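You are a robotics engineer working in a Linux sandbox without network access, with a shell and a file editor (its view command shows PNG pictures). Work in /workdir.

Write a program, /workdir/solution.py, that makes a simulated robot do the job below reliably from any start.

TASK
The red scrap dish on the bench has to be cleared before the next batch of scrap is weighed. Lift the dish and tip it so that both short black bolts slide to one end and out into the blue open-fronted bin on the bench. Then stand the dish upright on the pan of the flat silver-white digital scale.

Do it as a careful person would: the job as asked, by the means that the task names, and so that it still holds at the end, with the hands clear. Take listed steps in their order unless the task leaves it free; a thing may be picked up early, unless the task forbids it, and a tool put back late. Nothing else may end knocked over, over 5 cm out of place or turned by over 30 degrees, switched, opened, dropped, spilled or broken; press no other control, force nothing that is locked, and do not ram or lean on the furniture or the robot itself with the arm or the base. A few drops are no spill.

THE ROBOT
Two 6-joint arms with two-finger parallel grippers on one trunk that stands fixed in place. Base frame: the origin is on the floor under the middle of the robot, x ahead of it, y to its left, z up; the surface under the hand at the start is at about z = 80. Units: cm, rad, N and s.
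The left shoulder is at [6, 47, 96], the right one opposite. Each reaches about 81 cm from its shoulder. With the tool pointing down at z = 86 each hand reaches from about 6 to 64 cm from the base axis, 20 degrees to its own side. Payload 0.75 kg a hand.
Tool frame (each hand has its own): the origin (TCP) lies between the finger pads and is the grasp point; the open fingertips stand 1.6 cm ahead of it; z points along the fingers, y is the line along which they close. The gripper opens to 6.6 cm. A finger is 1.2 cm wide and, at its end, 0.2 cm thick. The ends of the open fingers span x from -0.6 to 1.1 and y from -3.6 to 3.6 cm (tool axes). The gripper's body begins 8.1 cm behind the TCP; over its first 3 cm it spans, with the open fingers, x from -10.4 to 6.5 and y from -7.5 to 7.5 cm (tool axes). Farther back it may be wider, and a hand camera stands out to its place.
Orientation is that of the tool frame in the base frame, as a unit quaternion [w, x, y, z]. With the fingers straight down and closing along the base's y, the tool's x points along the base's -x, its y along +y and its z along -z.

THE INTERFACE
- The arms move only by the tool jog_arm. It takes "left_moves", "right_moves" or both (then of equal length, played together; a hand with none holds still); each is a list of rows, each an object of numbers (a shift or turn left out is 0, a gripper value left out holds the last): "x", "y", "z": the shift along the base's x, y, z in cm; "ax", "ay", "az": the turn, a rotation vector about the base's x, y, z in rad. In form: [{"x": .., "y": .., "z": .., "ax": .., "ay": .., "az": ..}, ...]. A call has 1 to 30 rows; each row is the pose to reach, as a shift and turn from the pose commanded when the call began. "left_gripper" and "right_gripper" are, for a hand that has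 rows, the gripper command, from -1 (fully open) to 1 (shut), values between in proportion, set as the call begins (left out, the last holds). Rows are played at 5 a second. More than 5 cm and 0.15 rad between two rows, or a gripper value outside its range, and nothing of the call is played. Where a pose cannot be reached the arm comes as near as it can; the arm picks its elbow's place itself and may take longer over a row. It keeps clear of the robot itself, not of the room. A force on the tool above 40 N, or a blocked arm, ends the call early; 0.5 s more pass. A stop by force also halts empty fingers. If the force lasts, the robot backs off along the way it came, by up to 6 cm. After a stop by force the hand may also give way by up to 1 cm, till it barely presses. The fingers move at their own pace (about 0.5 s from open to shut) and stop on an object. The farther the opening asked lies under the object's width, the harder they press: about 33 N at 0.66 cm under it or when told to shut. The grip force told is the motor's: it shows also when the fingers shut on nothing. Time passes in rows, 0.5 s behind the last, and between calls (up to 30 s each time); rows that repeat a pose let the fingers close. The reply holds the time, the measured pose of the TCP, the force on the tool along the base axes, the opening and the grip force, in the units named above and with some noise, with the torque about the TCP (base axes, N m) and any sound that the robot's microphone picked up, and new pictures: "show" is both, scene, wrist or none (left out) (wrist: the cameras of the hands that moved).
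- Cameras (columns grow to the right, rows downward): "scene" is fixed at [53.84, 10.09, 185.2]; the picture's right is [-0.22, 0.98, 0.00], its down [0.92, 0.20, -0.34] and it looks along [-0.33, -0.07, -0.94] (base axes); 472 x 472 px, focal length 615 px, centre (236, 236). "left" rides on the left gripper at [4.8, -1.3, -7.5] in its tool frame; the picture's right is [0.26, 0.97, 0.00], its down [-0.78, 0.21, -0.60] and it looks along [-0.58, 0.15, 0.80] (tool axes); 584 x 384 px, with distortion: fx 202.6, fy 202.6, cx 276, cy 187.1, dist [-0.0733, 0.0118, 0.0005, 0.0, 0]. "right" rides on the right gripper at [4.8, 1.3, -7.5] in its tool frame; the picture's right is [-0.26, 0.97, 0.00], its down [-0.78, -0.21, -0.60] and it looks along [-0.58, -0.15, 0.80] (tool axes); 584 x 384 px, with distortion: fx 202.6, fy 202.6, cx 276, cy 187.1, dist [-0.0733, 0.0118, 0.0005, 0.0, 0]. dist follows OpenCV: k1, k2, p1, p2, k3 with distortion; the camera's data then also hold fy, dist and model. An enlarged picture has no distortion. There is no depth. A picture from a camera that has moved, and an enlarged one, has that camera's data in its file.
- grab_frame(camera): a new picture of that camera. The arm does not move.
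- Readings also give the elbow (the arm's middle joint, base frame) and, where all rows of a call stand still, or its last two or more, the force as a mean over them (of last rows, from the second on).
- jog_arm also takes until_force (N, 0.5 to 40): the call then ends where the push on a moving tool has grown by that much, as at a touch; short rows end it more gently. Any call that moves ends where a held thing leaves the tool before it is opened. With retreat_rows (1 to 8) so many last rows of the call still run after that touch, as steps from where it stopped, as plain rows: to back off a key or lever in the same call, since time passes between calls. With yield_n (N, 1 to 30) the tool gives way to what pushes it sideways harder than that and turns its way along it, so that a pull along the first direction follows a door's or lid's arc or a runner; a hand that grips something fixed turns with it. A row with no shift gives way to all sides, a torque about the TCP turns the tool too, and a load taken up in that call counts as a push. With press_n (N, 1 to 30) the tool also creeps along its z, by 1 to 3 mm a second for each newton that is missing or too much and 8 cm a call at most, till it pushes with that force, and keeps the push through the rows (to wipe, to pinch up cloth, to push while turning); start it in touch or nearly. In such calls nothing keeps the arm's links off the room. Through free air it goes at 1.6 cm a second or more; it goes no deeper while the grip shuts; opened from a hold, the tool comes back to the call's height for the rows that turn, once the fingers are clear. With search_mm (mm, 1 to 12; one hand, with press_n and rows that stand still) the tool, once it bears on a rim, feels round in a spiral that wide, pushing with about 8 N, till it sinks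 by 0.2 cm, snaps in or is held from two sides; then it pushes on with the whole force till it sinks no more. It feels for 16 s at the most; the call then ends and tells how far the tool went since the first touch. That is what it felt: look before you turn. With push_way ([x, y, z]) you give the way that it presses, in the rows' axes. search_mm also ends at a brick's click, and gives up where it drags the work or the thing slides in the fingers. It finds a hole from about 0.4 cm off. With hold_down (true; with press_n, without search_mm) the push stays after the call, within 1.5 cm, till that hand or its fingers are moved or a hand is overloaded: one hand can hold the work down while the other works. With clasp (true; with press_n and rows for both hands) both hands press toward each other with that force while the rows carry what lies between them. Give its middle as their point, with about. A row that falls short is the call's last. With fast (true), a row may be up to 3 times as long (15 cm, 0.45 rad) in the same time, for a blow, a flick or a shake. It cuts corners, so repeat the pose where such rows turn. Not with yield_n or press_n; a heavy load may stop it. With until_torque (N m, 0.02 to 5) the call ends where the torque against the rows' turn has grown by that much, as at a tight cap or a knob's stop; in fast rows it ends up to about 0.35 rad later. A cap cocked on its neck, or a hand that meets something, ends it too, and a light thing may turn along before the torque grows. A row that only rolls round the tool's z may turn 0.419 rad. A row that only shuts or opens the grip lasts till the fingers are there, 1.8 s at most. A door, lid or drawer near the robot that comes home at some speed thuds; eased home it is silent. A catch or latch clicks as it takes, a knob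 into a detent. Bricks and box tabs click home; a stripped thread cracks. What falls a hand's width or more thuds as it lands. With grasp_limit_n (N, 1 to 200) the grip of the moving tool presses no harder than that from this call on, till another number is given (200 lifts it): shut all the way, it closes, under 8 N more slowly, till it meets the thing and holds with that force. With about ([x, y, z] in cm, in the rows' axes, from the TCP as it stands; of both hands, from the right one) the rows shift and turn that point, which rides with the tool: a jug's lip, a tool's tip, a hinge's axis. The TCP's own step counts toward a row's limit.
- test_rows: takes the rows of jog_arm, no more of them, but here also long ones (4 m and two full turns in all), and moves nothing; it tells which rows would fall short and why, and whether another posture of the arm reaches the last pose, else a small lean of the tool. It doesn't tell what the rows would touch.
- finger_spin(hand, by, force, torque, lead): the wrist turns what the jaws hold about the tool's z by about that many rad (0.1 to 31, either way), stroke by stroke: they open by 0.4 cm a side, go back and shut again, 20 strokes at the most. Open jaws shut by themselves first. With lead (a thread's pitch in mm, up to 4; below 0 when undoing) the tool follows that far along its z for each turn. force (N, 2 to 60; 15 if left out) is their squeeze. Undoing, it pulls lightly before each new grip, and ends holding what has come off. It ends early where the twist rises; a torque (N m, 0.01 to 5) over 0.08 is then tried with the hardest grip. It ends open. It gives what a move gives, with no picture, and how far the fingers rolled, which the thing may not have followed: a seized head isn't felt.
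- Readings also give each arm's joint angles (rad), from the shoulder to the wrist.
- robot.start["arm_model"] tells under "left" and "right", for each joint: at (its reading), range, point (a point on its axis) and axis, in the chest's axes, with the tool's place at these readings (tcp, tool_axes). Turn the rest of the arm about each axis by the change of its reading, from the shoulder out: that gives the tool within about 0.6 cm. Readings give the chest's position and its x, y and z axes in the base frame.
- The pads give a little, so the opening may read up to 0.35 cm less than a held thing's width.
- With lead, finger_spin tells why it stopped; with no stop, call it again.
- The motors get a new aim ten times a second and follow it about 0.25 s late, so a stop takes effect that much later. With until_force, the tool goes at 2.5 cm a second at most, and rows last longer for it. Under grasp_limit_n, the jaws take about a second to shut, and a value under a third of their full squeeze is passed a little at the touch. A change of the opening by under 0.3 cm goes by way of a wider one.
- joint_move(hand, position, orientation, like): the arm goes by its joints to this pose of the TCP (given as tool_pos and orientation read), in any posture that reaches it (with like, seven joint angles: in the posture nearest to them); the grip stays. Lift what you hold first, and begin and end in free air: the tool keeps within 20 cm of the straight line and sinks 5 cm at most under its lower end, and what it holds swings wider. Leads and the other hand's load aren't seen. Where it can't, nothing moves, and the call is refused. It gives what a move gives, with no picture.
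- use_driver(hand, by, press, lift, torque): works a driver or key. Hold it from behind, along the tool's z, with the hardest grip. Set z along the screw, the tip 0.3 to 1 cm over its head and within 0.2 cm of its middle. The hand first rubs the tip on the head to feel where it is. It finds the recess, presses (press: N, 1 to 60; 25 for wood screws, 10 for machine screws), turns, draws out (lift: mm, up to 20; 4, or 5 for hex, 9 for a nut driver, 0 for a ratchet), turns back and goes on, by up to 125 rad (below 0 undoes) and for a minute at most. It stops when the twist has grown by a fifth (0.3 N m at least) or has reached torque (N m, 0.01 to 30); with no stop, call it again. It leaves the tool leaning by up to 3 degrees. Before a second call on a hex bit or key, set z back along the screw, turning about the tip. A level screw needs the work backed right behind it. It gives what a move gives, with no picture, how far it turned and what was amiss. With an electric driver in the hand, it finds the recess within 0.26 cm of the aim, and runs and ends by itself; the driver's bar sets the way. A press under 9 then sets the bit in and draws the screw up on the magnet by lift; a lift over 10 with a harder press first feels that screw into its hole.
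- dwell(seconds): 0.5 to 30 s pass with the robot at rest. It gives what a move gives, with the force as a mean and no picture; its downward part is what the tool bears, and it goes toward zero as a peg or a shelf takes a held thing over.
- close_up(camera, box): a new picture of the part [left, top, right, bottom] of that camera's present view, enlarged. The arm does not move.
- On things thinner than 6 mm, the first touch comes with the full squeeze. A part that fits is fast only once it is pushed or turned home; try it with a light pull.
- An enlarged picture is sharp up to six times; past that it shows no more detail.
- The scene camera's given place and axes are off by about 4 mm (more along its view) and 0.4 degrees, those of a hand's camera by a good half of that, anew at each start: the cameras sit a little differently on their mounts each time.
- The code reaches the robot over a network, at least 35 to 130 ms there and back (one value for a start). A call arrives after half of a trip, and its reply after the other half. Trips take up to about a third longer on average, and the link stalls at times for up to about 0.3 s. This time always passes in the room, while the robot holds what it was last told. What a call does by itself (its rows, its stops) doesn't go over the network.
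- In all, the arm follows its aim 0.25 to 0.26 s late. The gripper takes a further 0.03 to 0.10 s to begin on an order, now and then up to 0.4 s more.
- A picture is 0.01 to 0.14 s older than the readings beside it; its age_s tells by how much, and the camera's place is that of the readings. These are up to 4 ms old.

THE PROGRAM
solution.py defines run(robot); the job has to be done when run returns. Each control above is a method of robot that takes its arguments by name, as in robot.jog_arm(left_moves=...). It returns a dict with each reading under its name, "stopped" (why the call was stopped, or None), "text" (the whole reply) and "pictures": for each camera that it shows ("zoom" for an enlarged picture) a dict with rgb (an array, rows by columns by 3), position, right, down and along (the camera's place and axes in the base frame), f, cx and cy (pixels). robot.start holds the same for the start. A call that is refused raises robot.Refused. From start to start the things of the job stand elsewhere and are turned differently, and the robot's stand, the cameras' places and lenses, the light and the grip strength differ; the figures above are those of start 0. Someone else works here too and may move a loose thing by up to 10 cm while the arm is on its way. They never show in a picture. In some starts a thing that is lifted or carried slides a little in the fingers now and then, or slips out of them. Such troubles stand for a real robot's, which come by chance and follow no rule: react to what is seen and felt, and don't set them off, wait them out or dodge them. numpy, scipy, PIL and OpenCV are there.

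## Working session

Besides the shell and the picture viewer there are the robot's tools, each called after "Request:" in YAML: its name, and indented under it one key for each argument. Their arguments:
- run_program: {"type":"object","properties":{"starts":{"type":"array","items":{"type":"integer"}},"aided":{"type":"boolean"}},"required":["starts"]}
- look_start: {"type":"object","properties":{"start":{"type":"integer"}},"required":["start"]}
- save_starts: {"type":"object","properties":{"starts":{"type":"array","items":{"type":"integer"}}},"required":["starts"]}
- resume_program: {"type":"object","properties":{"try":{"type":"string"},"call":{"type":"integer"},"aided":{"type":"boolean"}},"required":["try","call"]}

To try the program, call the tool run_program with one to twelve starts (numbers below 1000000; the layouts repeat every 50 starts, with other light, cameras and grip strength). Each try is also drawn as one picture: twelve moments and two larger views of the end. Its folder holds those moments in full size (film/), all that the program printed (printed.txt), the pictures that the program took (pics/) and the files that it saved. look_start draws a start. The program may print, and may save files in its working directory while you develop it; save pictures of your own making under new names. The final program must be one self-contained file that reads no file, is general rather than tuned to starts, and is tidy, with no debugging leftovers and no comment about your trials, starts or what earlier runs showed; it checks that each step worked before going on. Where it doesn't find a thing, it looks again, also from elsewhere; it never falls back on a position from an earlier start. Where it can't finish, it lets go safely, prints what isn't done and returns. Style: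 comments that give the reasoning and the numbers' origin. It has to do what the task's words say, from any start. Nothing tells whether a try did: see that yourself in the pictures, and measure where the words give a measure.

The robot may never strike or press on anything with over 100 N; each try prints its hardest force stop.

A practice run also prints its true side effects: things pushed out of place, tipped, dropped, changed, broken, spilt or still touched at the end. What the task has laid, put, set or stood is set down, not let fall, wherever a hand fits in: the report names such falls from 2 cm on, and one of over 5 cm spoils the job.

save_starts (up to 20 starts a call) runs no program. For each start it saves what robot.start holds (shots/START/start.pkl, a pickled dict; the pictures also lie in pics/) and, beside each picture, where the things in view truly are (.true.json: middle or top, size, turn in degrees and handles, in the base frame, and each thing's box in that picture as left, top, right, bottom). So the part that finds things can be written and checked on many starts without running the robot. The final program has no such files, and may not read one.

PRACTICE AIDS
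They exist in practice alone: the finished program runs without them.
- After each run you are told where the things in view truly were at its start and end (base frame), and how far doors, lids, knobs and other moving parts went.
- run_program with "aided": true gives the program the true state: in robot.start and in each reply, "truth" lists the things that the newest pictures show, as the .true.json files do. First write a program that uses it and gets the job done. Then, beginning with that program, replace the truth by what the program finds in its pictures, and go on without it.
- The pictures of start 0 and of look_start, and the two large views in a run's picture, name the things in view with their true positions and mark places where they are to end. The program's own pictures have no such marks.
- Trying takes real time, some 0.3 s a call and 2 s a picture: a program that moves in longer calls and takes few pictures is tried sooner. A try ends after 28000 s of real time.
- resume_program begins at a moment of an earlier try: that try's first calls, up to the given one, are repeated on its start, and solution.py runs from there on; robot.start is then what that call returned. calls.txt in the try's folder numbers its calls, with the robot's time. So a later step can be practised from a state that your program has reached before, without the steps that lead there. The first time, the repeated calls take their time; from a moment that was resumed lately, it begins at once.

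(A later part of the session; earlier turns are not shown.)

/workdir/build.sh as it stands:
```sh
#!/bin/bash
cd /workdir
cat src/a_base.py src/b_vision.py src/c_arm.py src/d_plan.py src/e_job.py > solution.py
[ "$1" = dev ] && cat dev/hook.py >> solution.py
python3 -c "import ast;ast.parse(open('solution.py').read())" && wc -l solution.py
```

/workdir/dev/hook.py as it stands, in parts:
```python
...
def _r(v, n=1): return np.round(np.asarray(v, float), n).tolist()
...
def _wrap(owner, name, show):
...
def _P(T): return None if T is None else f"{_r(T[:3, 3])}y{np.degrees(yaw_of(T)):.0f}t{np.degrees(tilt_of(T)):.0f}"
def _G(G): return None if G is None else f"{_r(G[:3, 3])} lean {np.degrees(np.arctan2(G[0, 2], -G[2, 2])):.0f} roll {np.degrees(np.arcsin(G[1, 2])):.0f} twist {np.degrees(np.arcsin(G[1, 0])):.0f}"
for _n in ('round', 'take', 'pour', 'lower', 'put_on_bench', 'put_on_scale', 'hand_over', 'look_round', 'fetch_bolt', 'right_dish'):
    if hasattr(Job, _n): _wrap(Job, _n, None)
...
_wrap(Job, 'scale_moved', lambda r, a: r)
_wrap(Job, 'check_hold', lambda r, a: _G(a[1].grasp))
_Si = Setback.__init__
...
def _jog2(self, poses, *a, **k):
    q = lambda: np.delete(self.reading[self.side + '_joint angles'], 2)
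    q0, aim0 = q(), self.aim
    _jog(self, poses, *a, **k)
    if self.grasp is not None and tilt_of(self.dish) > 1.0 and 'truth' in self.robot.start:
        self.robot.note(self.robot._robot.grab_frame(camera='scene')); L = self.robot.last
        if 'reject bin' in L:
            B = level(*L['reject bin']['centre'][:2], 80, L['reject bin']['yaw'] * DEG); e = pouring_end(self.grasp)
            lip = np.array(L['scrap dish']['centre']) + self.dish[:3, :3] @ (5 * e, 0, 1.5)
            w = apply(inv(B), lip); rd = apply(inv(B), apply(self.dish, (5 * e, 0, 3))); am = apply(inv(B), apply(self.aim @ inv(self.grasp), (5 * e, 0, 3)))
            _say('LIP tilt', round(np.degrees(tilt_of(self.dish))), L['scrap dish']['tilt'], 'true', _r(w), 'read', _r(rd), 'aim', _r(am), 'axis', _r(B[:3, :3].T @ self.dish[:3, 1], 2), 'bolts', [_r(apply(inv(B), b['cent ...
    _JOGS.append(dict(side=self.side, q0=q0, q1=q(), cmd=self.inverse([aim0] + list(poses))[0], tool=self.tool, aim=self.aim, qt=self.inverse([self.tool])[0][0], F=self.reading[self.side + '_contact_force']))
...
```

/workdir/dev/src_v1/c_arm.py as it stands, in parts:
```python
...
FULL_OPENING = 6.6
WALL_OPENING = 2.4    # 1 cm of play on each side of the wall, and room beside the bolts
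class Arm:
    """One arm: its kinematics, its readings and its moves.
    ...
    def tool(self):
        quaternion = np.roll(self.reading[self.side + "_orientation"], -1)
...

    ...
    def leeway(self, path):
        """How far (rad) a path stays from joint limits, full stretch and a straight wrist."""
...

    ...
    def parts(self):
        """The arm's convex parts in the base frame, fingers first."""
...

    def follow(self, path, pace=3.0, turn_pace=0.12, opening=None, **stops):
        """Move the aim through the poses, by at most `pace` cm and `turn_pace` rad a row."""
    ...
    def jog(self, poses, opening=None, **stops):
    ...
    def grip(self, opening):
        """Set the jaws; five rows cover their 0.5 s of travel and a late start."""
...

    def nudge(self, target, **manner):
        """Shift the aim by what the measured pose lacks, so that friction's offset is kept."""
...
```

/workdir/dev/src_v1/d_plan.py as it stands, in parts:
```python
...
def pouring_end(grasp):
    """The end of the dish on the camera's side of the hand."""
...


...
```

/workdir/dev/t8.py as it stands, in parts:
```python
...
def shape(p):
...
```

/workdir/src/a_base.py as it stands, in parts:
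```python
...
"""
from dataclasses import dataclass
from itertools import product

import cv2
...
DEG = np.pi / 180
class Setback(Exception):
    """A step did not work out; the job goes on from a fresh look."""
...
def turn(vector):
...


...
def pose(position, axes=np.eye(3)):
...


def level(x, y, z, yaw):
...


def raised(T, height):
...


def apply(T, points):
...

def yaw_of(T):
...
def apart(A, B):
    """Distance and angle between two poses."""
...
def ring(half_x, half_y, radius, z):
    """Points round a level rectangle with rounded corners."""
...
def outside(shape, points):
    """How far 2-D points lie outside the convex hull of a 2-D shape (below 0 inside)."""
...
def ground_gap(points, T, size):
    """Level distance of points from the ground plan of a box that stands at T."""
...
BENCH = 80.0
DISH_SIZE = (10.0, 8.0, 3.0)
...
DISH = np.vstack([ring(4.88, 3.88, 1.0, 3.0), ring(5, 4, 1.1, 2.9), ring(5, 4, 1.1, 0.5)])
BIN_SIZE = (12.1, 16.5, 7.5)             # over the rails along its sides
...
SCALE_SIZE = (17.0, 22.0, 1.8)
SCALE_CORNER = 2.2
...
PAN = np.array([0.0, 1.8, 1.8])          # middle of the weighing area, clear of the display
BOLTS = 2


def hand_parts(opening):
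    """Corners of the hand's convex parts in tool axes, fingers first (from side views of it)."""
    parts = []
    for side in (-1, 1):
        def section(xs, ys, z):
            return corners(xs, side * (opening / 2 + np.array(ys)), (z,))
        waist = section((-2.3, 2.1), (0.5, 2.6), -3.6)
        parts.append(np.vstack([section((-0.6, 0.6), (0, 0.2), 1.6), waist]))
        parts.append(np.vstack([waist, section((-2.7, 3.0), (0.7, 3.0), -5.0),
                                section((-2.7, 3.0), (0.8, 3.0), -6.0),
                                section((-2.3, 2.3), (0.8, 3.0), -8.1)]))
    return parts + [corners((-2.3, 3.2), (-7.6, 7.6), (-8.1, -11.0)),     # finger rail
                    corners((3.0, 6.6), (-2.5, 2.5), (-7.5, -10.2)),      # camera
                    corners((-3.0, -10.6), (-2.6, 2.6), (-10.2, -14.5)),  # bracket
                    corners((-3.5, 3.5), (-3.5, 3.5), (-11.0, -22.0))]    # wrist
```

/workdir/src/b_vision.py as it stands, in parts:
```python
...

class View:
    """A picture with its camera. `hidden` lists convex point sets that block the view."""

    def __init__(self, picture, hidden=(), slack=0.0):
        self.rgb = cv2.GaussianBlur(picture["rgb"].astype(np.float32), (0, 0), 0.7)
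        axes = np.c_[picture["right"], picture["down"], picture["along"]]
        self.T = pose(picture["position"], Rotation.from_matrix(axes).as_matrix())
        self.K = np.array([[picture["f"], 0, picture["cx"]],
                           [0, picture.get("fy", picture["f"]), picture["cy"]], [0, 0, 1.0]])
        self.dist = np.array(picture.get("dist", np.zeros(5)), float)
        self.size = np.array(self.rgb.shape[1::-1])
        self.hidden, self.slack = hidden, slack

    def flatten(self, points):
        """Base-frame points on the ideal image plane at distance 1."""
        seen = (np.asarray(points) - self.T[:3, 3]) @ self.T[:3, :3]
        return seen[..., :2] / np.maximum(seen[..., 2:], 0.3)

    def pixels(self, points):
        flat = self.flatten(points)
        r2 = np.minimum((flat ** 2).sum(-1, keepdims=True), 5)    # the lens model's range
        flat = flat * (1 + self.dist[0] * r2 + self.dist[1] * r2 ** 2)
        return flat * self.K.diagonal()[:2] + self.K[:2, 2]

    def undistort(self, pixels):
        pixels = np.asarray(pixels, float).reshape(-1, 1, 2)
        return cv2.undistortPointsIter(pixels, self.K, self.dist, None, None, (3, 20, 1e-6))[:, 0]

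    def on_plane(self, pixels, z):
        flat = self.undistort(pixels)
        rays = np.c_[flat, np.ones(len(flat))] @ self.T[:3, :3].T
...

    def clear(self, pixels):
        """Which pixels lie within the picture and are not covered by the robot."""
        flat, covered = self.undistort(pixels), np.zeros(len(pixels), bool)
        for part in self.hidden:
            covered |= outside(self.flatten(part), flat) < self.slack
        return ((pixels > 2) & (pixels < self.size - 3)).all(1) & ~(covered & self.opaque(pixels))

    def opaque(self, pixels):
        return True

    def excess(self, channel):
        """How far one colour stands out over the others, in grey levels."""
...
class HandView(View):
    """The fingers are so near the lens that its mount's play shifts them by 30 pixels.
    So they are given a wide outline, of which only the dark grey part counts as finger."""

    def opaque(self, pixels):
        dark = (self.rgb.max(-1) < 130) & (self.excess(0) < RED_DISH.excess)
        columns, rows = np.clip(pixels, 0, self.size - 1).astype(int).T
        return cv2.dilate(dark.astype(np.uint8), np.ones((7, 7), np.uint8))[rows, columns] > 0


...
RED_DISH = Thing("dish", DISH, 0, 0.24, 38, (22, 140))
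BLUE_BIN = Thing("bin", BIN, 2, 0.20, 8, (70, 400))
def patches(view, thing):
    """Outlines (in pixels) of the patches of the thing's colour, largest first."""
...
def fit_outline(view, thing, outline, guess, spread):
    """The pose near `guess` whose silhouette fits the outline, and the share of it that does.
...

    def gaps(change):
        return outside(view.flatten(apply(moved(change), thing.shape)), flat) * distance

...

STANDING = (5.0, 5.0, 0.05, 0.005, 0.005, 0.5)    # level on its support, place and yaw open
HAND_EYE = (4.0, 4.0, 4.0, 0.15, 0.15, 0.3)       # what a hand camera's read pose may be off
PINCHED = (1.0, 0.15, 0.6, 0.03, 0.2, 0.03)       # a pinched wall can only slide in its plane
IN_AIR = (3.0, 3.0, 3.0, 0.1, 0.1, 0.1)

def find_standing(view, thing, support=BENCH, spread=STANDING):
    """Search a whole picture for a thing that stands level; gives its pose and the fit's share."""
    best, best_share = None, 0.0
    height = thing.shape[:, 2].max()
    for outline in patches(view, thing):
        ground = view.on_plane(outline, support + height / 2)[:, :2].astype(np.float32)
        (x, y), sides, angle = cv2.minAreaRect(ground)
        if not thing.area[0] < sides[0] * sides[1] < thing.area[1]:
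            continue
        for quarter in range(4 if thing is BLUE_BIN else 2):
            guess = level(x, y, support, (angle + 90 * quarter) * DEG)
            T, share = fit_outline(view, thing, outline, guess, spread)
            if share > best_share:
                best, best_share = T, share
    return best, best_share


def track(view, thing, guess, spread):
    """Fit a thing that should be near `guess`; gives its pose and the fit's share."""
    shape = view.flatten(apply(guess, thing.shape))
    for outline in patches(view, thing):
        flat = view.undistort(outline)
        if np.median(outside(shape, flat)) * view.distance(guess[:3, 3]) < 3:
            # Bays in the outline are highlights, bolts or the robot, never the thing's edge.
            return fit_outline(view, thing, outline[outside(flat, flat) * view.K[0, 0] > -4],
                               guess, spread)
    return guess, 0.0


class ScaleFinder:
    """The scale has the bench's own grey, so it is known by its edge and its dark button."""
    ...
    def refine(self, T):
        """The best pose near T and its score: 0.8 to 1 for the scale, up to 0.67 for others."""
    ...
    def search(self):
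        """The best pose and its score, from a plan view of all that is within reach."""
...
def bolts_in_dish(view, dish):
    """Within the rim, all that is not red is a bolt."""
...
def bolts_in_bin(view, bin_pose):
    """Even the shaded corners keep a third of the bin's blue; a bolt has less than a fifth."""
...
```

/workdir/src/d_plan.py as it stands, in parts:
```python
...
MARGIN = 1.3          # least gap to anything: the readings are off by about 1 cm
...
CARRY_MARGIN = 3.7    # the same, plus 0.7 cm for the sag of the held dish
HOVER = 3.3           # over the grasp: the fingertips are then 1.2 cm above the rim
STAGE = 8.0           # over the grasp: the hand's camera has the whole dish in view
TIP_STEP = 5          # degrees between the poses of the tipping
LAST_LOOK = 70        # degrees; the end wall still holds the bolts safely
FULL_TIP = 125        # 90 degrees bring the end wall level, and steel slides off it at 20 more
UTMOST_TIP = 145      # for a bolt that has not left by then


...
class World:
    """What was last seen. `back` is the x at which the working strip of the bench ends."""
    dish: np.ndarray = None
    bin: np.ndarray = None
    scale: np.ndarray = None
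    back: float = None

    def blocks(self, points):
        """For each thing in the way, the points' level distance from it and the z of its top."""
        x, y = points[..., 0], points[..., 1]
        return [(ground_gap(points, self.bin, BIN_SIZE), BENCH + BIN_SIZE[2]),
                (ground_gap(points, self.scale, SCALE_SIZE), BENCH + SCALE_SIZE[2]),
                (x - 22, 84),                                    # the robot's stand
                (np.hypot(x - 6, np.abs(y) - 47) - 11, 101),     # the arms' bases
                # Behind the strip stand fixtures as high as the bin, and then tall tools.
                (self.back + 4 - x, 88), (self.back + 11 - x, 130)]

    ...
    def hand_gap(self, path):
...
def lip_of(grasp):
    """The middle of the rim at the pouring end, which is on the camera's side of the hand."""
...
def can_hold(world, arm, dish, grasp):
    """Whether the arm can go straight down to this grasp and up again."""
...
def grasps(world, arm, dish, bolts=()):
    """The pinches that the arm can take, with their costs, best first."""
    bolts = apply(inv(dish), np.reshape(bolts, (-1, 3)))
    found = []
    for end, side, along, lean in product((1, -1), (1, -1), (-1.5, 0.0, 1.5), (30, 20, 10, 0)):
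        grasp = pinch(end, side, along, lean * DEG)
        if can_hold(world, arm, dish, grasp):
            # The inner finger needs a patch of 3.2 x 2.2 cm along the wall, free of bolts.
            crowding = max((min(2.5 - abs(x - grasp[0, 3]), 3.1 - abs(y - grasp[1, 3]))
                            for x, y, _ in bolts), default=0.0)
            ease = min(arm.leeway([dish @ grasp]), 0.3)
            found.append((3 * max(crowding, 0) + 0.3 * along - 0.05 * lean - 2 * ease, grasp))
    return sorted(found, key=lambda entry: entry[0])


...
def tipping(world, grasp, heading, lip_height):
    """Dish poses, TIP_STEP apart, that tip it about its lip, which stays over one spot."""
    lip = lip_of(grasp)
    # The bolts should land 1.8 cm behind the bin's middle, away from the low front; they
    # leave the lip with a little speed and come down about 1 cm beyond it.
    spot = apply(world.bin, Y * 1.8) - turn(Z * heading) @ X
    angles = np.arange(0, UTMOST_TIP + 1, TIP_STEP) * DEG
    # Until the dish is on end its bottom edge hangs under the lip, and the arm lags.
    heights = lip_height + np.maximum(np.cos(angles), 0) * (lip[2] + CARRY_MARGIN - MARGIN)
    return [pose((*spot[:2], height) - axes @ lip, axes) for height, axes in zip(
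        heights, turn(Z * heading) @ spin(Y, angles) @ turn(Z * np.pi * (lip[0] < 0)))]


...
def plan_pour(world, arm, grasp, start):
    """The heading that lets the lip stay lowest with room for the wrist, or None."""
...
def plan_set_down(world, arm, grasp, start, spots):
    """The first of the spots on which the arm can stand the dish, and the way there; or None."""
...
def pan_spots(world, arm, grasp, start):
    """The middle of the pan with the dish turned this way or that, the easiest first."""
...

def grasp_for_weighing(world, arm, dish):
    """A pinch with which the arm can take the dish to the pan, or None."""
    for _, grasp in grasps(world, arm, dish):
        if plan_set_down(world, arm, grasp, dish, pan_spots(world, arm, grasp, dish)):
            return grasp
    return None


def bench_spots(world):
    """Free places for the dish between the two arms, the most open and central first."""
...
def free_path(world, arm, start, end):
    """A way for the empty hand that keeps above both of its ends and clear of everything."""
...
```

```bash
cd /workdir && python3 - <<'E'
p='src/a_base.py'; s=open(p).read()
s=s.replace('''from dataclasses import dataclass
from itertools import product
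''','''from contextlib import suppress
from copy import copy
from dataclasses import dataclass
from itertools import product
''')
open(p,'w').write(s)

p='src/b_vision.py'; s=open(p).read()
old=s[s.index('class View:'):s.index('    def flatten')]
new='''class View:
    """A picture with its camera. `robot_parts` are convex point sets that block the view."""

    slack = 0.02    # round their outlines: 1.7 cm at the arms' distance from the scene camera
    standing = (5.0, 5.0, 0.05, 0.005, 0.005, 0.5)    # spread of a thing that stands level

    def __init__(self, camera, picture, robot_parts):
        self.camera, self.robot_parts, self.cover = camera, robot_parts, []
        self.rgb = cv2.GaussianBlur(picture["rgb"].astype(np.float32), (0, 0), 0.7)
        axes = np.c_[picture["right"], picture["down"], picture["along"]]
        self.T = pose(picture["position"], Rotation.from_matrix(axes).as_matrix())
        self.K = np.array([[picture["f"], 0, picture["cx"]],
                           [0, picture.get("fy", picture["f"]), picture["cy"]], [0, 0, 1.0]])
        self.dist = np.array(picture.get("dist", np.zeros(5)), float)
        self.size = np.array(self.rgb.shape[1::-1])

    def past(self, dish):
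        """The same view, for things that a dish at this pose may cover."""
        view = copy(self)
        view.cover = [] if dish is None else [apply(dish, DISH)]
        return view

'''
s=s.replace(old,new)
old=s[s.index('    def clear(self'):s.index('    def opaque')]
new='''    def clear(self, pixels):
        """Which pixels lie within the picture and are not covered."""
        flat = self.undistort(pixels)

        def under(shapes):
            return np.any([outside(self.flatten(s), flat) < self.slack for s in shapes], axis=0)

        covered = (under(self.robot_parts) & self.opaque(pixels)) | under(self.cover)
        return ((pixels > 2) & (pixels < self.size - 3)).all(1) & ~covered

'''
s=s.replace(old,new)
s=s.replace('''    So they are given a wide outline, of which only the dark grey part counts as finger."""

''','''    So they are given a wide outline, of which only the dark grey part counts as finger."""

    slack = 0.1
    standing = (5.0, 5.0, 1.5, 0.1, 0.1, 0.5)    # the hand's read pose is off by up to 6 degrees

''')
s=s.replace('''STANDING = (5.0, 5.0, 0.05, 0.005, 0.005, 0.5)    # level on its support, place and yaw open
''','')
old=s[s.index('def find_standing'):s.index('def track')]
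new='''def find_standing(view, thing):
    """Search a whole picture for a thing on the bench; gives its pose and the fit's share."""
    best, best_share = None, 0.0
    height = thing.shape[:, 2].max()
    for outline in patches(view, thing):
        ground = view.on_plane(outline, BENCH + height / 2)[:, :2].astype(np.float32)
        (x, y), sides, angle = cv2.minAreaRect(ground)
        if not thing.area[0] < sides[0] * sides[1] < thing.area[1]:
            continue
        for quarter in range(4 if thing is BLUE_BIN else 2):
            guess = level(x, y, BENCH, (angle + 90 * quarter) * DEG)
            T, share = fit_outline(view, thing, outline, guess, view.standing)
            if share > best_share:
                best, best_share = T, share
    return best, best_share


'''
s=s.replace(old,new)
open(p,'w').write(s)

p='src/d_plan.py'; s=open(p).read()
s=s.replace('''    back: float = None
''','''    back: float = np.inf
''')
old=s[s.index('        return [(ground_gap(points, self.bin'):s.index('    def gaps')]
new='''        things = [(ground_gap(points, T, size), BENCH + size[2])
                  for T, size in ((self.bin, BIN_SIZE), (self.scale, SCALE_SIZE)) if T is not None]
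        return things + [(x - 22, 84),                                   # the robot's stand
                         (np.hypot(x - 6, np.abs(y) - 47) - 11, 101),    # the arms' bases
                         (self.back + 4 - x, 88),      # behind the strip stand low fixtures
                         (self.back + 11 - x, 130)]    # and then tall tools

'''
s=s.replace(old,new)
s=s.replace("(30, 20, 10, 0)):","(30, 25, 20, 10, 0)):")
s=s.replace('''UTMOST_TIP = 145      # for a bolt that has not left by then
''','''TIP_STAGES = (0, LAST_LOOK, FULL_TIP, 135, 145)    # the last two for a bolt that lingers
''').replace("UTMOST_TIP + 1","TIP_STAGES[-1] + 1")
s+='''

def lookout(world, arm, place):
    """The easiest tool pose in which the hand's camera looks down on a place from 27 cm."""
    lean = pose(Z * 18, turn(Y * 205 * DEG))    # the camera is tilted 36 degrees to the fingers
    poses = [level(*place[:2], BENCH, yaw * DEG) @ lean for yaw in range(0, 360, 20)]
    return max(poses, key=lambda T: min(arm.leeway([T]), world.hand_gap([T]) / 10, 0.3)
               - 0.05 * apart(T, arm.rest)[1])
'''
open(p,'w').write(s)
E
cat > src/e_job.py <<'E'


# ---------------------------------------------------------------- the job

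GOOD_FIT = 0.6       # share of an outline that must fit; the right thing gives 0.75 to 1
GOOD_SCALE = 0.7
FIRM_HOLD = 0.9      # the fingertips' least depth below the rim; a fresh pinch has 1.8 cm
ROUNDS = 15          # the plain case takes three


def has_moved(T, before):
    """More than the fits differ from picture to picture, with part of the thing covered."""
    distance, angle = apart(T, before)
    return distance > 1.5 or angle > 10 * DEG


def levelled(T, z=BENCH):
    return level(*T[:2, 3], z, yaw_of(T))


class Job:
    def __init__(self, robot):
        self.robot = robot
        self.arms = [Arm(robot, side) for side in ("left", "right")]
        self.world = World()
        self.bolts = []    # places of the bolts that lie in the dish
        self.binned = 0    # how many bolts have been seen in the bin
        self.weighed = False

    # ---- looking

    def scene(self):
        picture = self.robot.grab_frame(camera="scene")["pictures"]["scene"]
        return View("scene", picture, [part for arm in self.arms for part in arm.parts()])

    def hand_view(self, arm):
        picture = self.robot.grab_frame(camera=arm.side)["pictures"][arm.side]
        return HandView(arm.side, picture, arm.parts()[:4])

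    def close_up(self, view, T, radius):
        point = T[:3, 3]
        reach = min(radius * view.K[0, 0] / view.distance(point), view.size.min() / 2 - 1)
        middle = np.clip(view.pixels(point), reach, view.size - 1 - reach)
        reply = self.robot.close_up(camera=view.camera,
                                    box=[int(v) for v in np.r_[middle - reach, middle + reach]])
        return type(view)(view.camera, reply["pictures"]["zoom"], view.robot_parts)

    def nearest_arms(self, place):
        return sorted(self.arms, key=lambda arm: norm(arm.shoulder[:2] - place[:2]))

    def views(self, places):
        """The scene camera's view and then, as long as more are wanted, the hands' views down
        on these places."""
        yield self.scene()
        for place in places:
            self.clear_hands()
            arm = self.nearest_arms(place)[0]
            arm.follow(free_path(self.world, arm, arm.aim, lookout(self.world, arm, place)),
                       opening=FULL_OPENING)
            yield self.hand_view(arm)

    def find_scale(self, view):
        finder = ScaleFinder(view)
        T, score = (None, 0.0) if self.world.scale is None else finder.refine(self.world.scale)
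        if score < GOOD_SCALE:
            T, score = finder.search()
        return T if score >= GOOD_SCALE else None

    def survey(self):
        """Find the dish with the bolts in it, the bin and the scale."""
        world, dish, bin_pose, scale = self.world, None, None, None
        for view in self.views([(34, y) for y in (5, 25, -5, -25)]):
            if dish is None:
                T, share = find_standing(view, RED_DISH)
                if share >= GOOD_FIT:
                    dish, dish_view = T, view
                    self.bolts = bolts_in_dish(self.close_up(view, T, 9), T)
            if bin_pose is None:
                T, share = find_standing(view, BLUE_BIN)
                if share >= GOOD_FIT:
                    world.bin = bin_pose = levelled(T)
            if scale is None:
                scale = self.find_scale(view.past(dish))
            missing = [name for name, T in (("dish", dish), ("bin", bin_pose), ("scale", scale))
                       if T is None]
            if not missing:
                break
        else:
            raise Setback(f"the {' and the '.join(missing)} could not be found")
        world.scale, world.dish = scale, levelled(dish)
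        if world.back == np.inf:
            world.back = apply(scale, ring(8.5, 11, SCALE_CORNER, 0))[:, 0].max()
        if ground_gap(dish[:3, 3], scale, SCALE_SIZE) < 0:
            top = raised(dish, SCALE_SIZE[2])
            world.dish = levelled(track(dish_view, RED_DISH, top, dish_view.standing)[0],
                                  BENCH + SCALE_SIZE[2])
        # Within 2.5 cm of the pan's middle, all of the dish is on the pan however it is turned.
        self.weighed = norm(apply(inv(scale), world.dish[:3, 3]) - PAN) < 2.5
        self.clear_hands()

    def count_binned(self):
        """The bin's near wall may hide a bolt from the scene camera; then a hand looks in."""
        for view in self.views([self.world.bin[:3, 3]]):
            T, share = track(view, BLUE_BIN, self.world.bin, view.standing)
            if share >= GOOD_FIT:
                self.binned = max(self.binned, len(bolts_in_bin(self.close_up(view, T, 12), T)))
            if self.binned >= BOLTS:
                break
        self.clear_hands()

    def dish_from_hand(self, arm, guess):
        """The dish as the hand's camera sees it. The error of the hand's read pose is in this
        result too, so the two cancel when the hand is sent by it."""
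        dish, share = track(self.hand_view(arm), RED_DISH, guess, HAND_EYE)
        if share < GOOD_FIT:
            raise Setback("the dish is not where it was")
        return dish

    def measure_hold(self, arm):
        """See how the dish sits in the fingers, as it may have slid; gives the hand's view."""
        view = self.hand_view(arm)
        for swivel in (0, 0.5, -0.5, 1.0, -1.0) if arm.holding else ():
            guess = arm.tool @ pose(0, turn(Y * swivel)) @ inv(arm.grasp)
            dish, share = track(view, RED_DISH, guess, PINCHED)
            if share >= GOOD_FIT:
                arm.grasp = inv(dish) @ arm.tool
                return view
        raise Setback("the dish is not in the fingers")

    def correction(self, view, arm, goal, point):
        """The level shift that brings a point of the held dish to its place in the pose `goal`.

        The goal was found by the scene camera too, so that camera's own error cancels.
        """
        seen, share = track(view, RED_DISH, arm.dish, IN_AIR)
        if share < GOOD_FIT:
            seen = arm.dish
        return pose(np.clip(apply(goal, point) - apply(seen, point), -2.5, 2.5) * (1, 1, 0))

    def bin_moved(self, view):
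        """The arm may cover all of the bin, so only blue in a new place tells of a move."""
        T, share = track(view, BLUE_BIN, self.world.bin, view.standing)
        if share < GOOD_FIT:
            T, share = find_standing(view, BLUE_BIN)
        moved = share >= GOOD_FIT and has_moved(T, self.world.bin)
        if moved:
            self.world.bin = levelled(T)
        return moved

    def scale_moved(self, view):
        T = self.find_scale(view)
        moved = T is not None and has_moved(T, self.world.scale)
        if moved:
            self.world.scale = T
        return moved

    # ---- handling the dish

    def take(self, arm, grasp):
        """Go down over the wall by the hand's camera, pinch it and lift the dish."""
        world, dish = self.world, self.world.dish
        arm.follow(free_path(world, arm, arm.aim, raised(dish @ grasp, STAGE)), opening=WALL_OPENING)
        for attempt in range(7):
            dish = self.dish_from_hand(arm, dish)
            if apart(dish, world.dish)[0] > 3.5:
                raise Setback("the dish has been moved")
            hover = dish @ raised(grasp, HOVER)
            off = apply(inv(dish), arm.tool[:3, 3]) - apply(inv(dish), hover[:3, 3])
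            if norm(off[:2]) < 0.35 and off[2] < 0.6 and apart(arm.tool, hover)[1] < 3 * DEG:
                break
            # The first step stops 1.5 cm short, since going up again would turn the friction.
            arm.nudge(raised(hover, 1.5) if attempt == 0 else hover, pace=1.5)
        else:
            raise Setback("the hand could not be lined up with the dish")
        seat = raised(arm.tool, -HOVER - off[2])
        for _ in range(3):
            if arm.tool[2, 3] - seat[2, 3] > 0.2:
                arm.nudge(seat, pace=0.7)
        seen = inv(self.dish_from_hand(arm, dish)) @ arm.tool
        if abs(seen[1, 3] - grasp[1, 3]) > 0.9 or apart(seen, grasp)[0] > 1.5:
            raise Setback("the fingers are not astride the wall")
        arm.grip(0)
        if not arm.holding:
            raise Setback("the fingers missed the wall")
        arm.grasp = grasp
        arm.follow([raised(arm.aim, CARRY_MARGIN + 0.6)], pace=1.0)
        self.measure_hold(arm)

    def lower(self, arm):
        """Go down in small steps until something bears the dish; then let go."""
        lowest, free = BENCH + arm.grasp[2, 3] - 3.0, None
        while arm.upthrust < (15 if free is None else free) + 5:
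            height = arm.tool[2, 3]
            if height < lowest:
                raise Setback("nothing was felt under the dish")
            arm.jog([raised(arm.aim, -0.4)])
            # Friction reads like a touch until the arm slides; from then on it is steady.
            if free is None and height - arm.tool[2, 3] > 0.25:
                free = arm.upthrust
        arm.jog([raised(arm.aim, 0.6)])    # takes the push off, so that the fingers do not sink
        arm.grip(WALL_OPENING)
        arm.grasp = None

    def stand(self, arm, spots):
        """Stand the held dish on the first that it can of the places given by `spots()`."""
        world = self.world
        for _ in range(3):
            plan = plan_set_down(world, arm, arm.grasp, arm.dish, spots())
            if plan is None:
                raise Setback("no place for the dish is within reach")
            hover = raised(plan[0], CARRY_MARGIN)
            arm.follow(plan[1], pace=2.0)
            self.measure_hold(arm)
            view = self.scene()
            if not (self.bin_moved(view.past(arm.dish)) | self.scale_moved(view.past(arm.dish))):
                # One move puts it over the spot and levels it, should it have slid on the way.
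                place = (self.correction(view, arm, hover, Z) @ arm.dish)[:3, 3]
                target = pose((*place[:2], max(place[2], hover[2, 3] - 1)), hover[:3, :3])
                arm.nudge(target @ arm.grasp, pace=1.0)
                return self.lower(arm)
        raise Setback("the things round the place for the dish keep being moved")

    def stand_on_bench(self, arm, suits=lambda spot: True):
        self.stand(arm, lambda: (spot for spot in bench_spots(self.world)
                                 if can_hold(self.world, arm, spot, arm.grasp) and suits(spot)))

    def tip(self, arm, dishes):
        """Tip the dish through these poses and back; gives False if the plan no longer holds."""
        way, shift = [arm.aim], np.eye(4)
        try:
            for begin, end in zip(TIP_STAGES, TIP_STAGES[1:]):
                stage = dishes[begin // TIP_STEP:end // TIP_STEP + 1]
                hand_view = self.measure_hold(arm)
                if begin >= FULL_TIP:
                    if not bolts_in_dish(hand_view, arm.dish):
                        break
                else:
                    if DISH_SIZE[2] - apply(arm.grasp, Z * FINGERTIP)[2] < FIRM_HOLD:
                        raise Setback("the dish has slid too far to be tipped")
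                    view = self.scene()
                    if self.bin_moved(view.past(arm.dish)):
                        return False
                if begin == LAST_LOOK:
                    lip = lip_of(arm.grasp)
                    shift = self.correction(view, arm, stage[0], lip) @ pose(
                        (apply(arm.aim @ inv(arm.grasp), lip) - apply(stage[0], lip)) * (1, 1, 0))
                path = [T @ arm.grasp for T in stage]
                if arm.leeway(path) < 0.02 or self.world.hand_gap(path) < MARGIN - 0.3:
                    return begin >= FULL_TIP
                path = [shift @ T for T in path]
                way += path
                # Slowly once the bolts may leave, so that they drop and are not flung.
                arm.follow(path + path[-1:], pace=2.0 if begin == 0 else 1.0,
                           turn_pace=0.08 if begin == 0 else 0.04)
                if end >= FULL_TIP:
                    self.robot.dwell(seconds=1.0)
            return True
        finally:
            reached = np.argmin([sum(apart(T, arm.aim)) for T in way])
            arm.follow(way[reached::-1], pace=2.0, turn_pace=0.1)

    def clear_hands(self):
        """Stand down what a hand still holds, and bring both hands to rest."""
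        for arm in self.arms:
            if arm.grasp is not None and arm.holding:
                self.stand_on_bench(arm)
            self.withdraw(arm)

    def withdraw(self, arm):
        arm.grasp = None
        if apart(arm.aim, arm.rest)[0] > 1:
            if arm.opening < WALL_OPENING - 0.3:
                arm.grip(WALL_OPENING)
            if arm.tool[2, 3] < BENCH + STAGE + 2:
                arm.follow([raised(arm.aim, STAGE)], pace=1.5)
            arm.follow(free_path(self.world, arm, arm.aim, arm.rest))

    # ---- the steps

    def choose(self, grasp_for, dish, goal):
        """An arm that can take the dish from this pose to the goal, with its pinch; or None."""
        for arm in self.nearest_arms(goal[:3, 3]):
            grasp = grasp_for(self.world, arm, dish, self.bolts_at(dish))
            if grasp is not None:
                return arm, grasp
        return None

    def bolts_at(self, dish):
        return apply(dish @ inv(self.world.dish), np.reshape(self.bolts, (-1, 3)))

    def take_for(self, grasp_for, goal):
        """Take the dish for a step and give the arm. Where no arm can go on from here, one of
        them moves the dish to a better place instead."""
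        world = self.world
        choice = self.choose(grasp_for, world.dish, goal)
        if choice:
            self.take(*choice)
            return choice[0]
        for arm in self.nearest_arms(world.dish[:3, 3]):
            for _, grasp in grasps(world, arm, world.dish, self.bolts)[:1]:
                self.take(arm, grasp)
                return self.stand_on_bench(arm, lambda spot: self.choose(grasp_for, spot, goal))
        raise Setback("neither arm can take hold of the dish")

    def empty_dish(self):
        world = self.world
        arm = self.take_for(grasp_for_pouring, world.bin)
        if arm is None:
            return
        for _ in range(3):
            self.bin_moved(self.scene().past(arm.dish))
            plan = plan_pour(world, arm, arm.grasp, arm.dish)
            if plan is None:
                raise Setback("the bin cannot be reached with this hold")
            arm.follow(plan.way_there, pace=2.0)
            poured = self.tip(arm, plan.tipping)
            self.measure_hold(arm)
            if poured:
                self.bolts = []
                return self.stand_on_bench(
                    arm, lambda spot: self.choose(grasp_for_weighing, spot, world.scale))
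        raise Setback("the tipping keeps being upset")

    def weigh_dish(self):
        arm = self.take_for(grasp_for_weighing, self.world.scale)
        if arm is not None:
            self.stand(arm, lambda: pan_spots(self.world, arm, arm.grasp, arm.dish))

    def round(self):
        """Look, and do the next thing that is undone; gives True if nothing more can be done."""
        self.clear_hands()
        self.survey()
        if self.bolts:
            self.empty_dish()
            return False
        if self.binned < BOLTS:
            self.count_binned()
        if self.weighed:
            return True
        self.weigh_dish()
        return False

    def give_up(self):
        """Stand the dish down, if need be on whatever lies below it, and withdraw the hands."""
        with suppress(Setback):
            self.clear_hands()
        for arm in self.arms:
            with suppress(Setback):
                if arm.grasp is not None and arm.holding:
                    self.lower(arm)
                self.withdraw(arm)

    def undone(self):
        faults = []
        if self.binned < BOLTS:
            faults.append(f"only {self.binned} of the {BOLTS} bolts were seen in the bin")
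        if not self.weighed:
            faults.append("the dish does not stand on the scale")
        return faults


def run(robot):
    job = Job(robot)
    for _ in range(ROUNDS):
        try:
            if job.round():
                break
        except Setback as setback:
            print(f"Setback: {setback}.")
    else:
        job.give_up()
    if job.undone():
        print(f"Not done: {'; '.join(job.undone())}.")
    else:
        print("Done: both bolts are in the bin and the dish stands on the scale.")
E
python3 - <<'E'
p='/workdir/src/d_plan.py'; s=open(p).read()
s=s.replace('''def grasp_for_weighing(world, arm, dish):
    """A pinch with which the arm can take the dish to the pan, or None."""
    for _, grasp in grasps(world, arm, dish):''','''def grasp_for_weighing(world, arm, dish, bolts=()):
    """A pinch with which the arm can take the dish to the pan, or None."""
    for _, grasp in grasps(world, arm, dish, bolts):''')
open(p,'w').write(s)
p='/workdir/src/a_base.py'; s=open(p).read()
s=s.replace('''BOLTS = 2
''','''BOLTS = 2
FINGERTIP = 1.6                          # ahead of the TCP
''').replace("(0, 0.2), 1.6), waist","(0, 0.2), FINGERTIP), waist")
open(p,'w').write(s)
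p='/workdir/dev/hook.py'; s=open(p).read()
s=s.replace("('round', 'take', 'pour', 'lower', 'put_on_bench', 'put_on_scale', 'hand_over', 'look_round', 'fetch_bolt', 'right_dish')","('round', 'take', 'tip', 'lower', 'stand', 'count_binned', 'give_up', 'fetch_bolt', 'right_dish')")
s=s.replace("_wrap(Job, 'check_hold'","_wrap(Job, 'bin_moved', lambda r, a: r)\n_wrap(Job, 'correction', lambda r, a: _r(r[:2, 3]))\n_wrap(ScaleFinder, 'refine', lambda r, a: f\"{_P(r[0])} {r[1]:.2f}\")\n_wrap(Job, 'measure_hold'")
s=s.replace("e = pouring_end(self.grasp)","e = np.sign(self.grasp[0, 0])")
open(p,'w').write(s)
E
./build.sh dev
```

```text
1339 solution.py
```

```bash
cd /workdir && python3 - <<'E'
p='/workdir/src/e_job.py'; s=open(p).read()
old=s[s.index("                    lip = lip_of(arm.grasp)\n"):s.index("                path = [T @ arm.grasp for T in stage]")]
s=s.replace(old,"                    shift = self.correction(view, arm, arm.aim @ inv(arm.grasp), lip_of(arm.grasp))\n")
s=s.replace("self.correction(view, arm, hover, Z)","self.correction(view, arm, hover, Z * 1.5)")
open(p,'w').write(s)
p='/workdir/dev/hook.py'; s=open(p).read()
s=s.replace('''_wrap(ScaleFinder, 'refine', lambda r, a: f"{_P(r[0])} {r[1]:.2f}")''','''_wrap(Job, 'find_scale', lambda r, a: _P(r))''')
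open(p,'w').write(s)
E
./build.sh dev
```

```text
1337 solution.py
```

Request:
run_program:
  starts: [14,19,17,12]
  aided: true

```text
start 14: the program ran to its end; ended at 99 s after 83 calls; force stops 0; side effects: none; picture: runs/012_start14/film.png
truly, at the start (base frame, cm): scrap dish middle [40.0, 5.0, 81.5], turned -90.0 degrees; reject bin middle [38.4, 31.0, 83.7], turned 145.0 degrees; short reject bolt middle [40.0, 6.5, 81.6], turned -90.0 degrees; short reject bolt middle [40.0, 3.5, 81.6], turned -90.0 degrees; digital scale pan top [42.8, -17.0, 81.8], turned -90.0 degrees; digital scale tare button middle [32.4, -22.5, 81.9], slid to -0.0 (shut 0.0, open 0.2); digital scale middle [41.0, -17.0, 80.9], turned -90.0 degrees; flange bolt middle [59.5, 20.5, 82.6], turned -90.0 degrees; flange bolt middle [59.5, 16.0, 82.6], turned -67.0 degrees; flange bolt middle [59.5, 11.5, 82.6], turned -44.0 degrees; direction switch middle [66.4, 44.0, 107.5], slid to 0.0 (shut 0.0, open 1.2); alignment pin middle [59.5, 0.0, 82.7], turned -70.0 degrees; left nest clamp middle [65.5, -6.9, 88.2], turned to 0.0 degrees (shut 0.0, open 100.0); alignment pin middle [59.5, 3.5, 82.7], turned -90.0 degrees
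truly, at the end (base frame, cm): scrap dish middle [42.7, -16.9, 83.3], turned -90.0 degrees; reject bin middle [38.2, 30.8, 83.7], turned 145.0 degrees; short reject bolt middle [37.6, 33.5, 81.7], turned -19.0 degrees; short reject bolt middle [34.4, 26.8, 81.2], turned -42.0 degrees; digital scale pan top [42.8, -17.0, 81.8], turned -90.0 degrees; digital scale tare button middle [32.4, -22.5, 81.9], slid to -0.0 (shut 0.0, open 0.2); digital scale middle [41.0, -17.0, 80.9], turned -90.0 degrees
truly, parts that move: digital scale tare button slides from 0 (shut) to 2 (open) mm: -0 at the start, -0 to -0 on the way, -0 at the end; direction switch slides from 0 (shut) to 12 (open) mm: 0 at the start, 0 to 0 on the way, 0 at the end; left nest clamp turns from 0 (shut) to 100 (open) degrees: 0 at the start, 0 to 0 on the way, 0 at the end; test bolt turns from 0 (shut) to 790 (open) degrees: 0 at the start, 0 to 0 on the way, 0 at the end; nutrunner trigger slides from 0 (shut) to 6 (open) mm: -0 at the start, -0 to -0 on the way, -0 at the end; right bench drawer slides from 0 (shut) to 330 (open) mm: 0 at the start, 0 to 0 on the way, 0 at the end
Setback: the dish is not in the fingers.
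Done: both bolts are in the bin and the dish stands on the scale.

start 19: the program ran to its end; ended at 108 s after 89 calls; force stops 0; side effects: none; picture: runs/012_start19/film.png
truly, at the start (base frame, cm): scrap dish middle [35.0, 0.0, 81.5], turned -90.0 degrees; reject bin middle [42.9, 15.7, 83.7], turned 3.0 degrees; short reject bolt middle [35.0, 1.5, 81.6], turned -90.0 degrees; short reject bolt middle [35.0, -1.5, 81.6], turned -90.0 degrees; digital scale pan top [37.8, -22.0, 81.8], turned -90.0 degrees; digital scale tare button middle [27.4, -27.5, 81.9], slid to -0.0 (shut 0.0, open 0.2); digital scale middle [36.0, -22.0, 80.9], turned -90.0 degrees; flange bolt middle [54.5, 6.5, 82.6], turned -44.0 degrees; flange bolt middle [54.5, 11.0, 82.6], turned -67.0 degrees; flange bolt middle [54.5, 15.5, 82.6], turned -90.0 degrees; alignment pin middle [54.5, -1.5, 82.7], turned -90.0 degrees; flange bolt middle [58.0, 6.5, 82.6], turned 25.0 degrees; flange bolt middle [58.0, 11.0, 82.6], turned 2.0 degrees; left nest clamp middle [60.5, -11.9, 88.2], turned to 0.0 degrees (shut 0.0, open 100.0); alignment pin middle [54.5, -5.0, 82.7], turned -70.0 degrees; flange bolt middle [58.0, 15.5, 82.6], turned -21.0 degrees
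truly, at the end (base frame, cm): scrap dish middle [37.4, -22.4, 83.3], turned -90.0 degrees; reject bin middle [42.9, 15.7, 83.7], turned 3.0 degrees; short reject bolt middle [40.8, 19.5, 81.2], turned -148.0 degrees; short reject bolt middle [43.2, 21.5, 81.4], turned -93.0 degrees; digital scale pan top [37.8, -22.0, 81.8], turned -90.0 degrees; digital scale tare button middle [27.4, -27.5, 81.9], slid to -0.0 (shut 0.0, open 0.2); digital scale middle [36.0, -22.0, 80.9], turned -90.0 degrees
truly, parts that move: digital scale tare button slides from 0 (shut) to 2 (open) mm: -0 at the start, -0 to -0 on the way, -0 at the end; left nest clamp turns from 0 (shut) to 100 (open) degrees: 0 at the start, 0 to 0 on the way, 0 at the end; test bolt turns from 0 (shut) to 790 (open) degrees: 0 at the start, 0 to 0 on the way, 0 at the end; scanner trigger slides from 0 (shut) to 4 (open) mm: -0 at the start, -0 to -0 on the way, -0 at the end
Setback: the dish is not in the fingers.
Done: both bolts are in the bin and the dish stands on the scale.

start 17: the program ran to its end; ended at 100 s after 85 calls; force stops 0; side effects: none; picture: runs/012_start17/film.png
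truly, at the start (base frame, cm): scrap dish middle [35.0, 0.0, 81.5], turned -90.0 degrees; reject bin middle [38.8, 23.1, 83.7], turned 173.0 degrees; short reject bolt middle [35.0, 1.5, 81.6], turned -90.0 degrees; short reject bolt middle [35.0, -1.5, 81.6], turned -90.0 degrees; digital scale pan top [37.8, -22.0, 81.8], turned -90.0 degrees; digital scale tare button middle [27.4, -27.5, 81.9], slid to -0.0 (shut 0.0, open 0.2); digital scale middle [36.0, -22.0, 80.9], turned -90.0 degrees; flange bolt middle [54.5, 11.0, 82.6], turned -67.0 degrees; flange bolt middle [54.5, 6.5, 82.6], turned -44.0 degrees; flange bolt middle [54.5, 15.5, 82.6], turned -90.0 degrees; flange bolt middle [58.0, 11.0, 82.6], turned 2.0 degrees; alignment pin middle [54.5, -1.5, 82.7], turned -90.0 degrees; flange bolt middle [58.0, 6.5, 82.6], turned 25.0 degrees; flange bolt middle [58.0, 15.5, 82.6], turned -21.0 degrees; bolt tray middle [58.0, 11.0, 81.8], turned -90.0 degrees; left nest clamp middle [60.5, -11.9, 88.2], turned to 0.0 degrees (shut 0.0, open 100.0)
truly, at the end (base frame, cm): scrap dish middle [37.2, -21.8, 83.3], turned -91.0 degrees; reject bin middle [38.8, 23.1, 83.7], turned 173.0 degrees; short reject bolt middle [42.3, 21.4, 81.4], turned 140.0 degrees; short reject bolt middle [35.6, 17.8, 81.2], turned 122.0 degrees; digital scale pan top [37.8, -22.0, 81.8], turned -90.0 degrees; digital scale tare button middle [27.4, -27.5, 81.9], slid to -0.0 (shut 0.0, open 0.2); digital scale middle [36.0, -22.0, 80.9], turned -90.0 degrees
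truly, parts that move: digital scale tare button slides from 0 (shut) to 2 (open) mm: -0 at the start, -0 to -0 on the way, -0 at the end; left nest clamp turns from 0 (shut) to 100 (open) degrees: 0 at the start, 0 to 0 on the way, 0 at the end; test bolt turns from 0 (shut) to 790 (open) degrees: 0 at the start, 0 to 0 on the way, 0 at the end; right bench drawer slides from 0 (shut) to 330 (open) mm: 0 at the start, 0 to 0 on the way, 0 at the end
Done: both bolts are in the bin and the dish stands on the scale.

start 12: the program ran to its end; ended at 106 s after 84 calls; force stops 0; side effects: none; picture: runs/012_start12/film.png
truly, at the start (base frame, cm): scrap dish middle [35.0, 5.0, 81.5], turned -90.0 degrees; reject bin middle [41.9, 33.8, 83.7], turned 163.0 degrees; short reject bolt middle [35.0, 6.5, 81.6], turned -90.0 degrees; short reject bolt middle [35.0, 3.5, 81.6], turned -90.0 degrees; digital scale pan top [37.8, -17.0, 81.8], turned -90.0 degrees; digital scale middle [36.0, -17.0, 80.9], turned -90.0 degrees; digital scale tare button middle [27.4, -22.5, 81.9], slid to -0.0 (shut 0.0, open 0.2); flange bolt middle [54.5, 20.5, 82.6], turned -90.0 degrees; flange bolt middle [54.5, 16.0, 82.6], turned -67.0 degrees; left nest clamp middle [60.5, -6.9, 88.2], turned to 0.0 degrees (shut 0.0, open 100.0); direction switch middle [61.4, 44.0, 107.5], slid to 0.0 (shut 0.0, open 1.2); alignment pin middle [54.5, 0.0, 82.7], turned -70.0 degrees; flange bolt middle [54.5, 11.5, 82.6], turned -44.0 degrees; alignment pin middle [54.5, 3.5, 82.7], turned -90.0 degrees; flange bolt middle [58.0, 20.5, 82.6], turned -21.0 degrees; flange bolt middle [58.0, 16.0, 82.6], turned 2.0 degrees
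truly, at the end (base frame, cm): scrap dish middle [37.7, -16.7, 83.3], turned -91.0 degrees; reject bin middle [41.9, 33.8, 83.7], turned 163.0 degrees; short reject bolt middle [39.2, 34.0, 81.2], turned -63.0 degrees; short reject bolt middle [38.8, 32.3, 81.2], turned -14.0 degrees; digital scale pan top [37.8, -17.0, 81.8], turned -90.0 degrees; digital scale tare button middle [27.4, -22.5, 81.9], slid to -0.0 (shut 0.0, open 0.2); digital scale middle [36.0, -17.0, 80.9], turned -90.0 degrees
truly, parts that move: digital scale tare button slides from 0 (shut) to 2 (open) mm: -0 at the start, -0 to -0 on the way, -0 at the end; left nest clamp turns from 0 (shut) to 100 (open) degrees: 0 at the start, 0 to 0 on the way, 0 at the end; direction switch slides from 0 (shut) to 12 (open) mm: 0 at the start, 0 to 0 on the way, 0 at the end; test bolt turns from 0 (shut) to 790 (open) degrees: 0 at the start, 0 to 0 on the way, 0 at the end; right bench drawer slides from 0 (shut) to 330 (open) mm: 0 at the start, 0 to 0 on the way, 0 at the end
Setback: the dish is not in the fingers.
Done: both bolts are in the bin and the dish stands on the scale.
```

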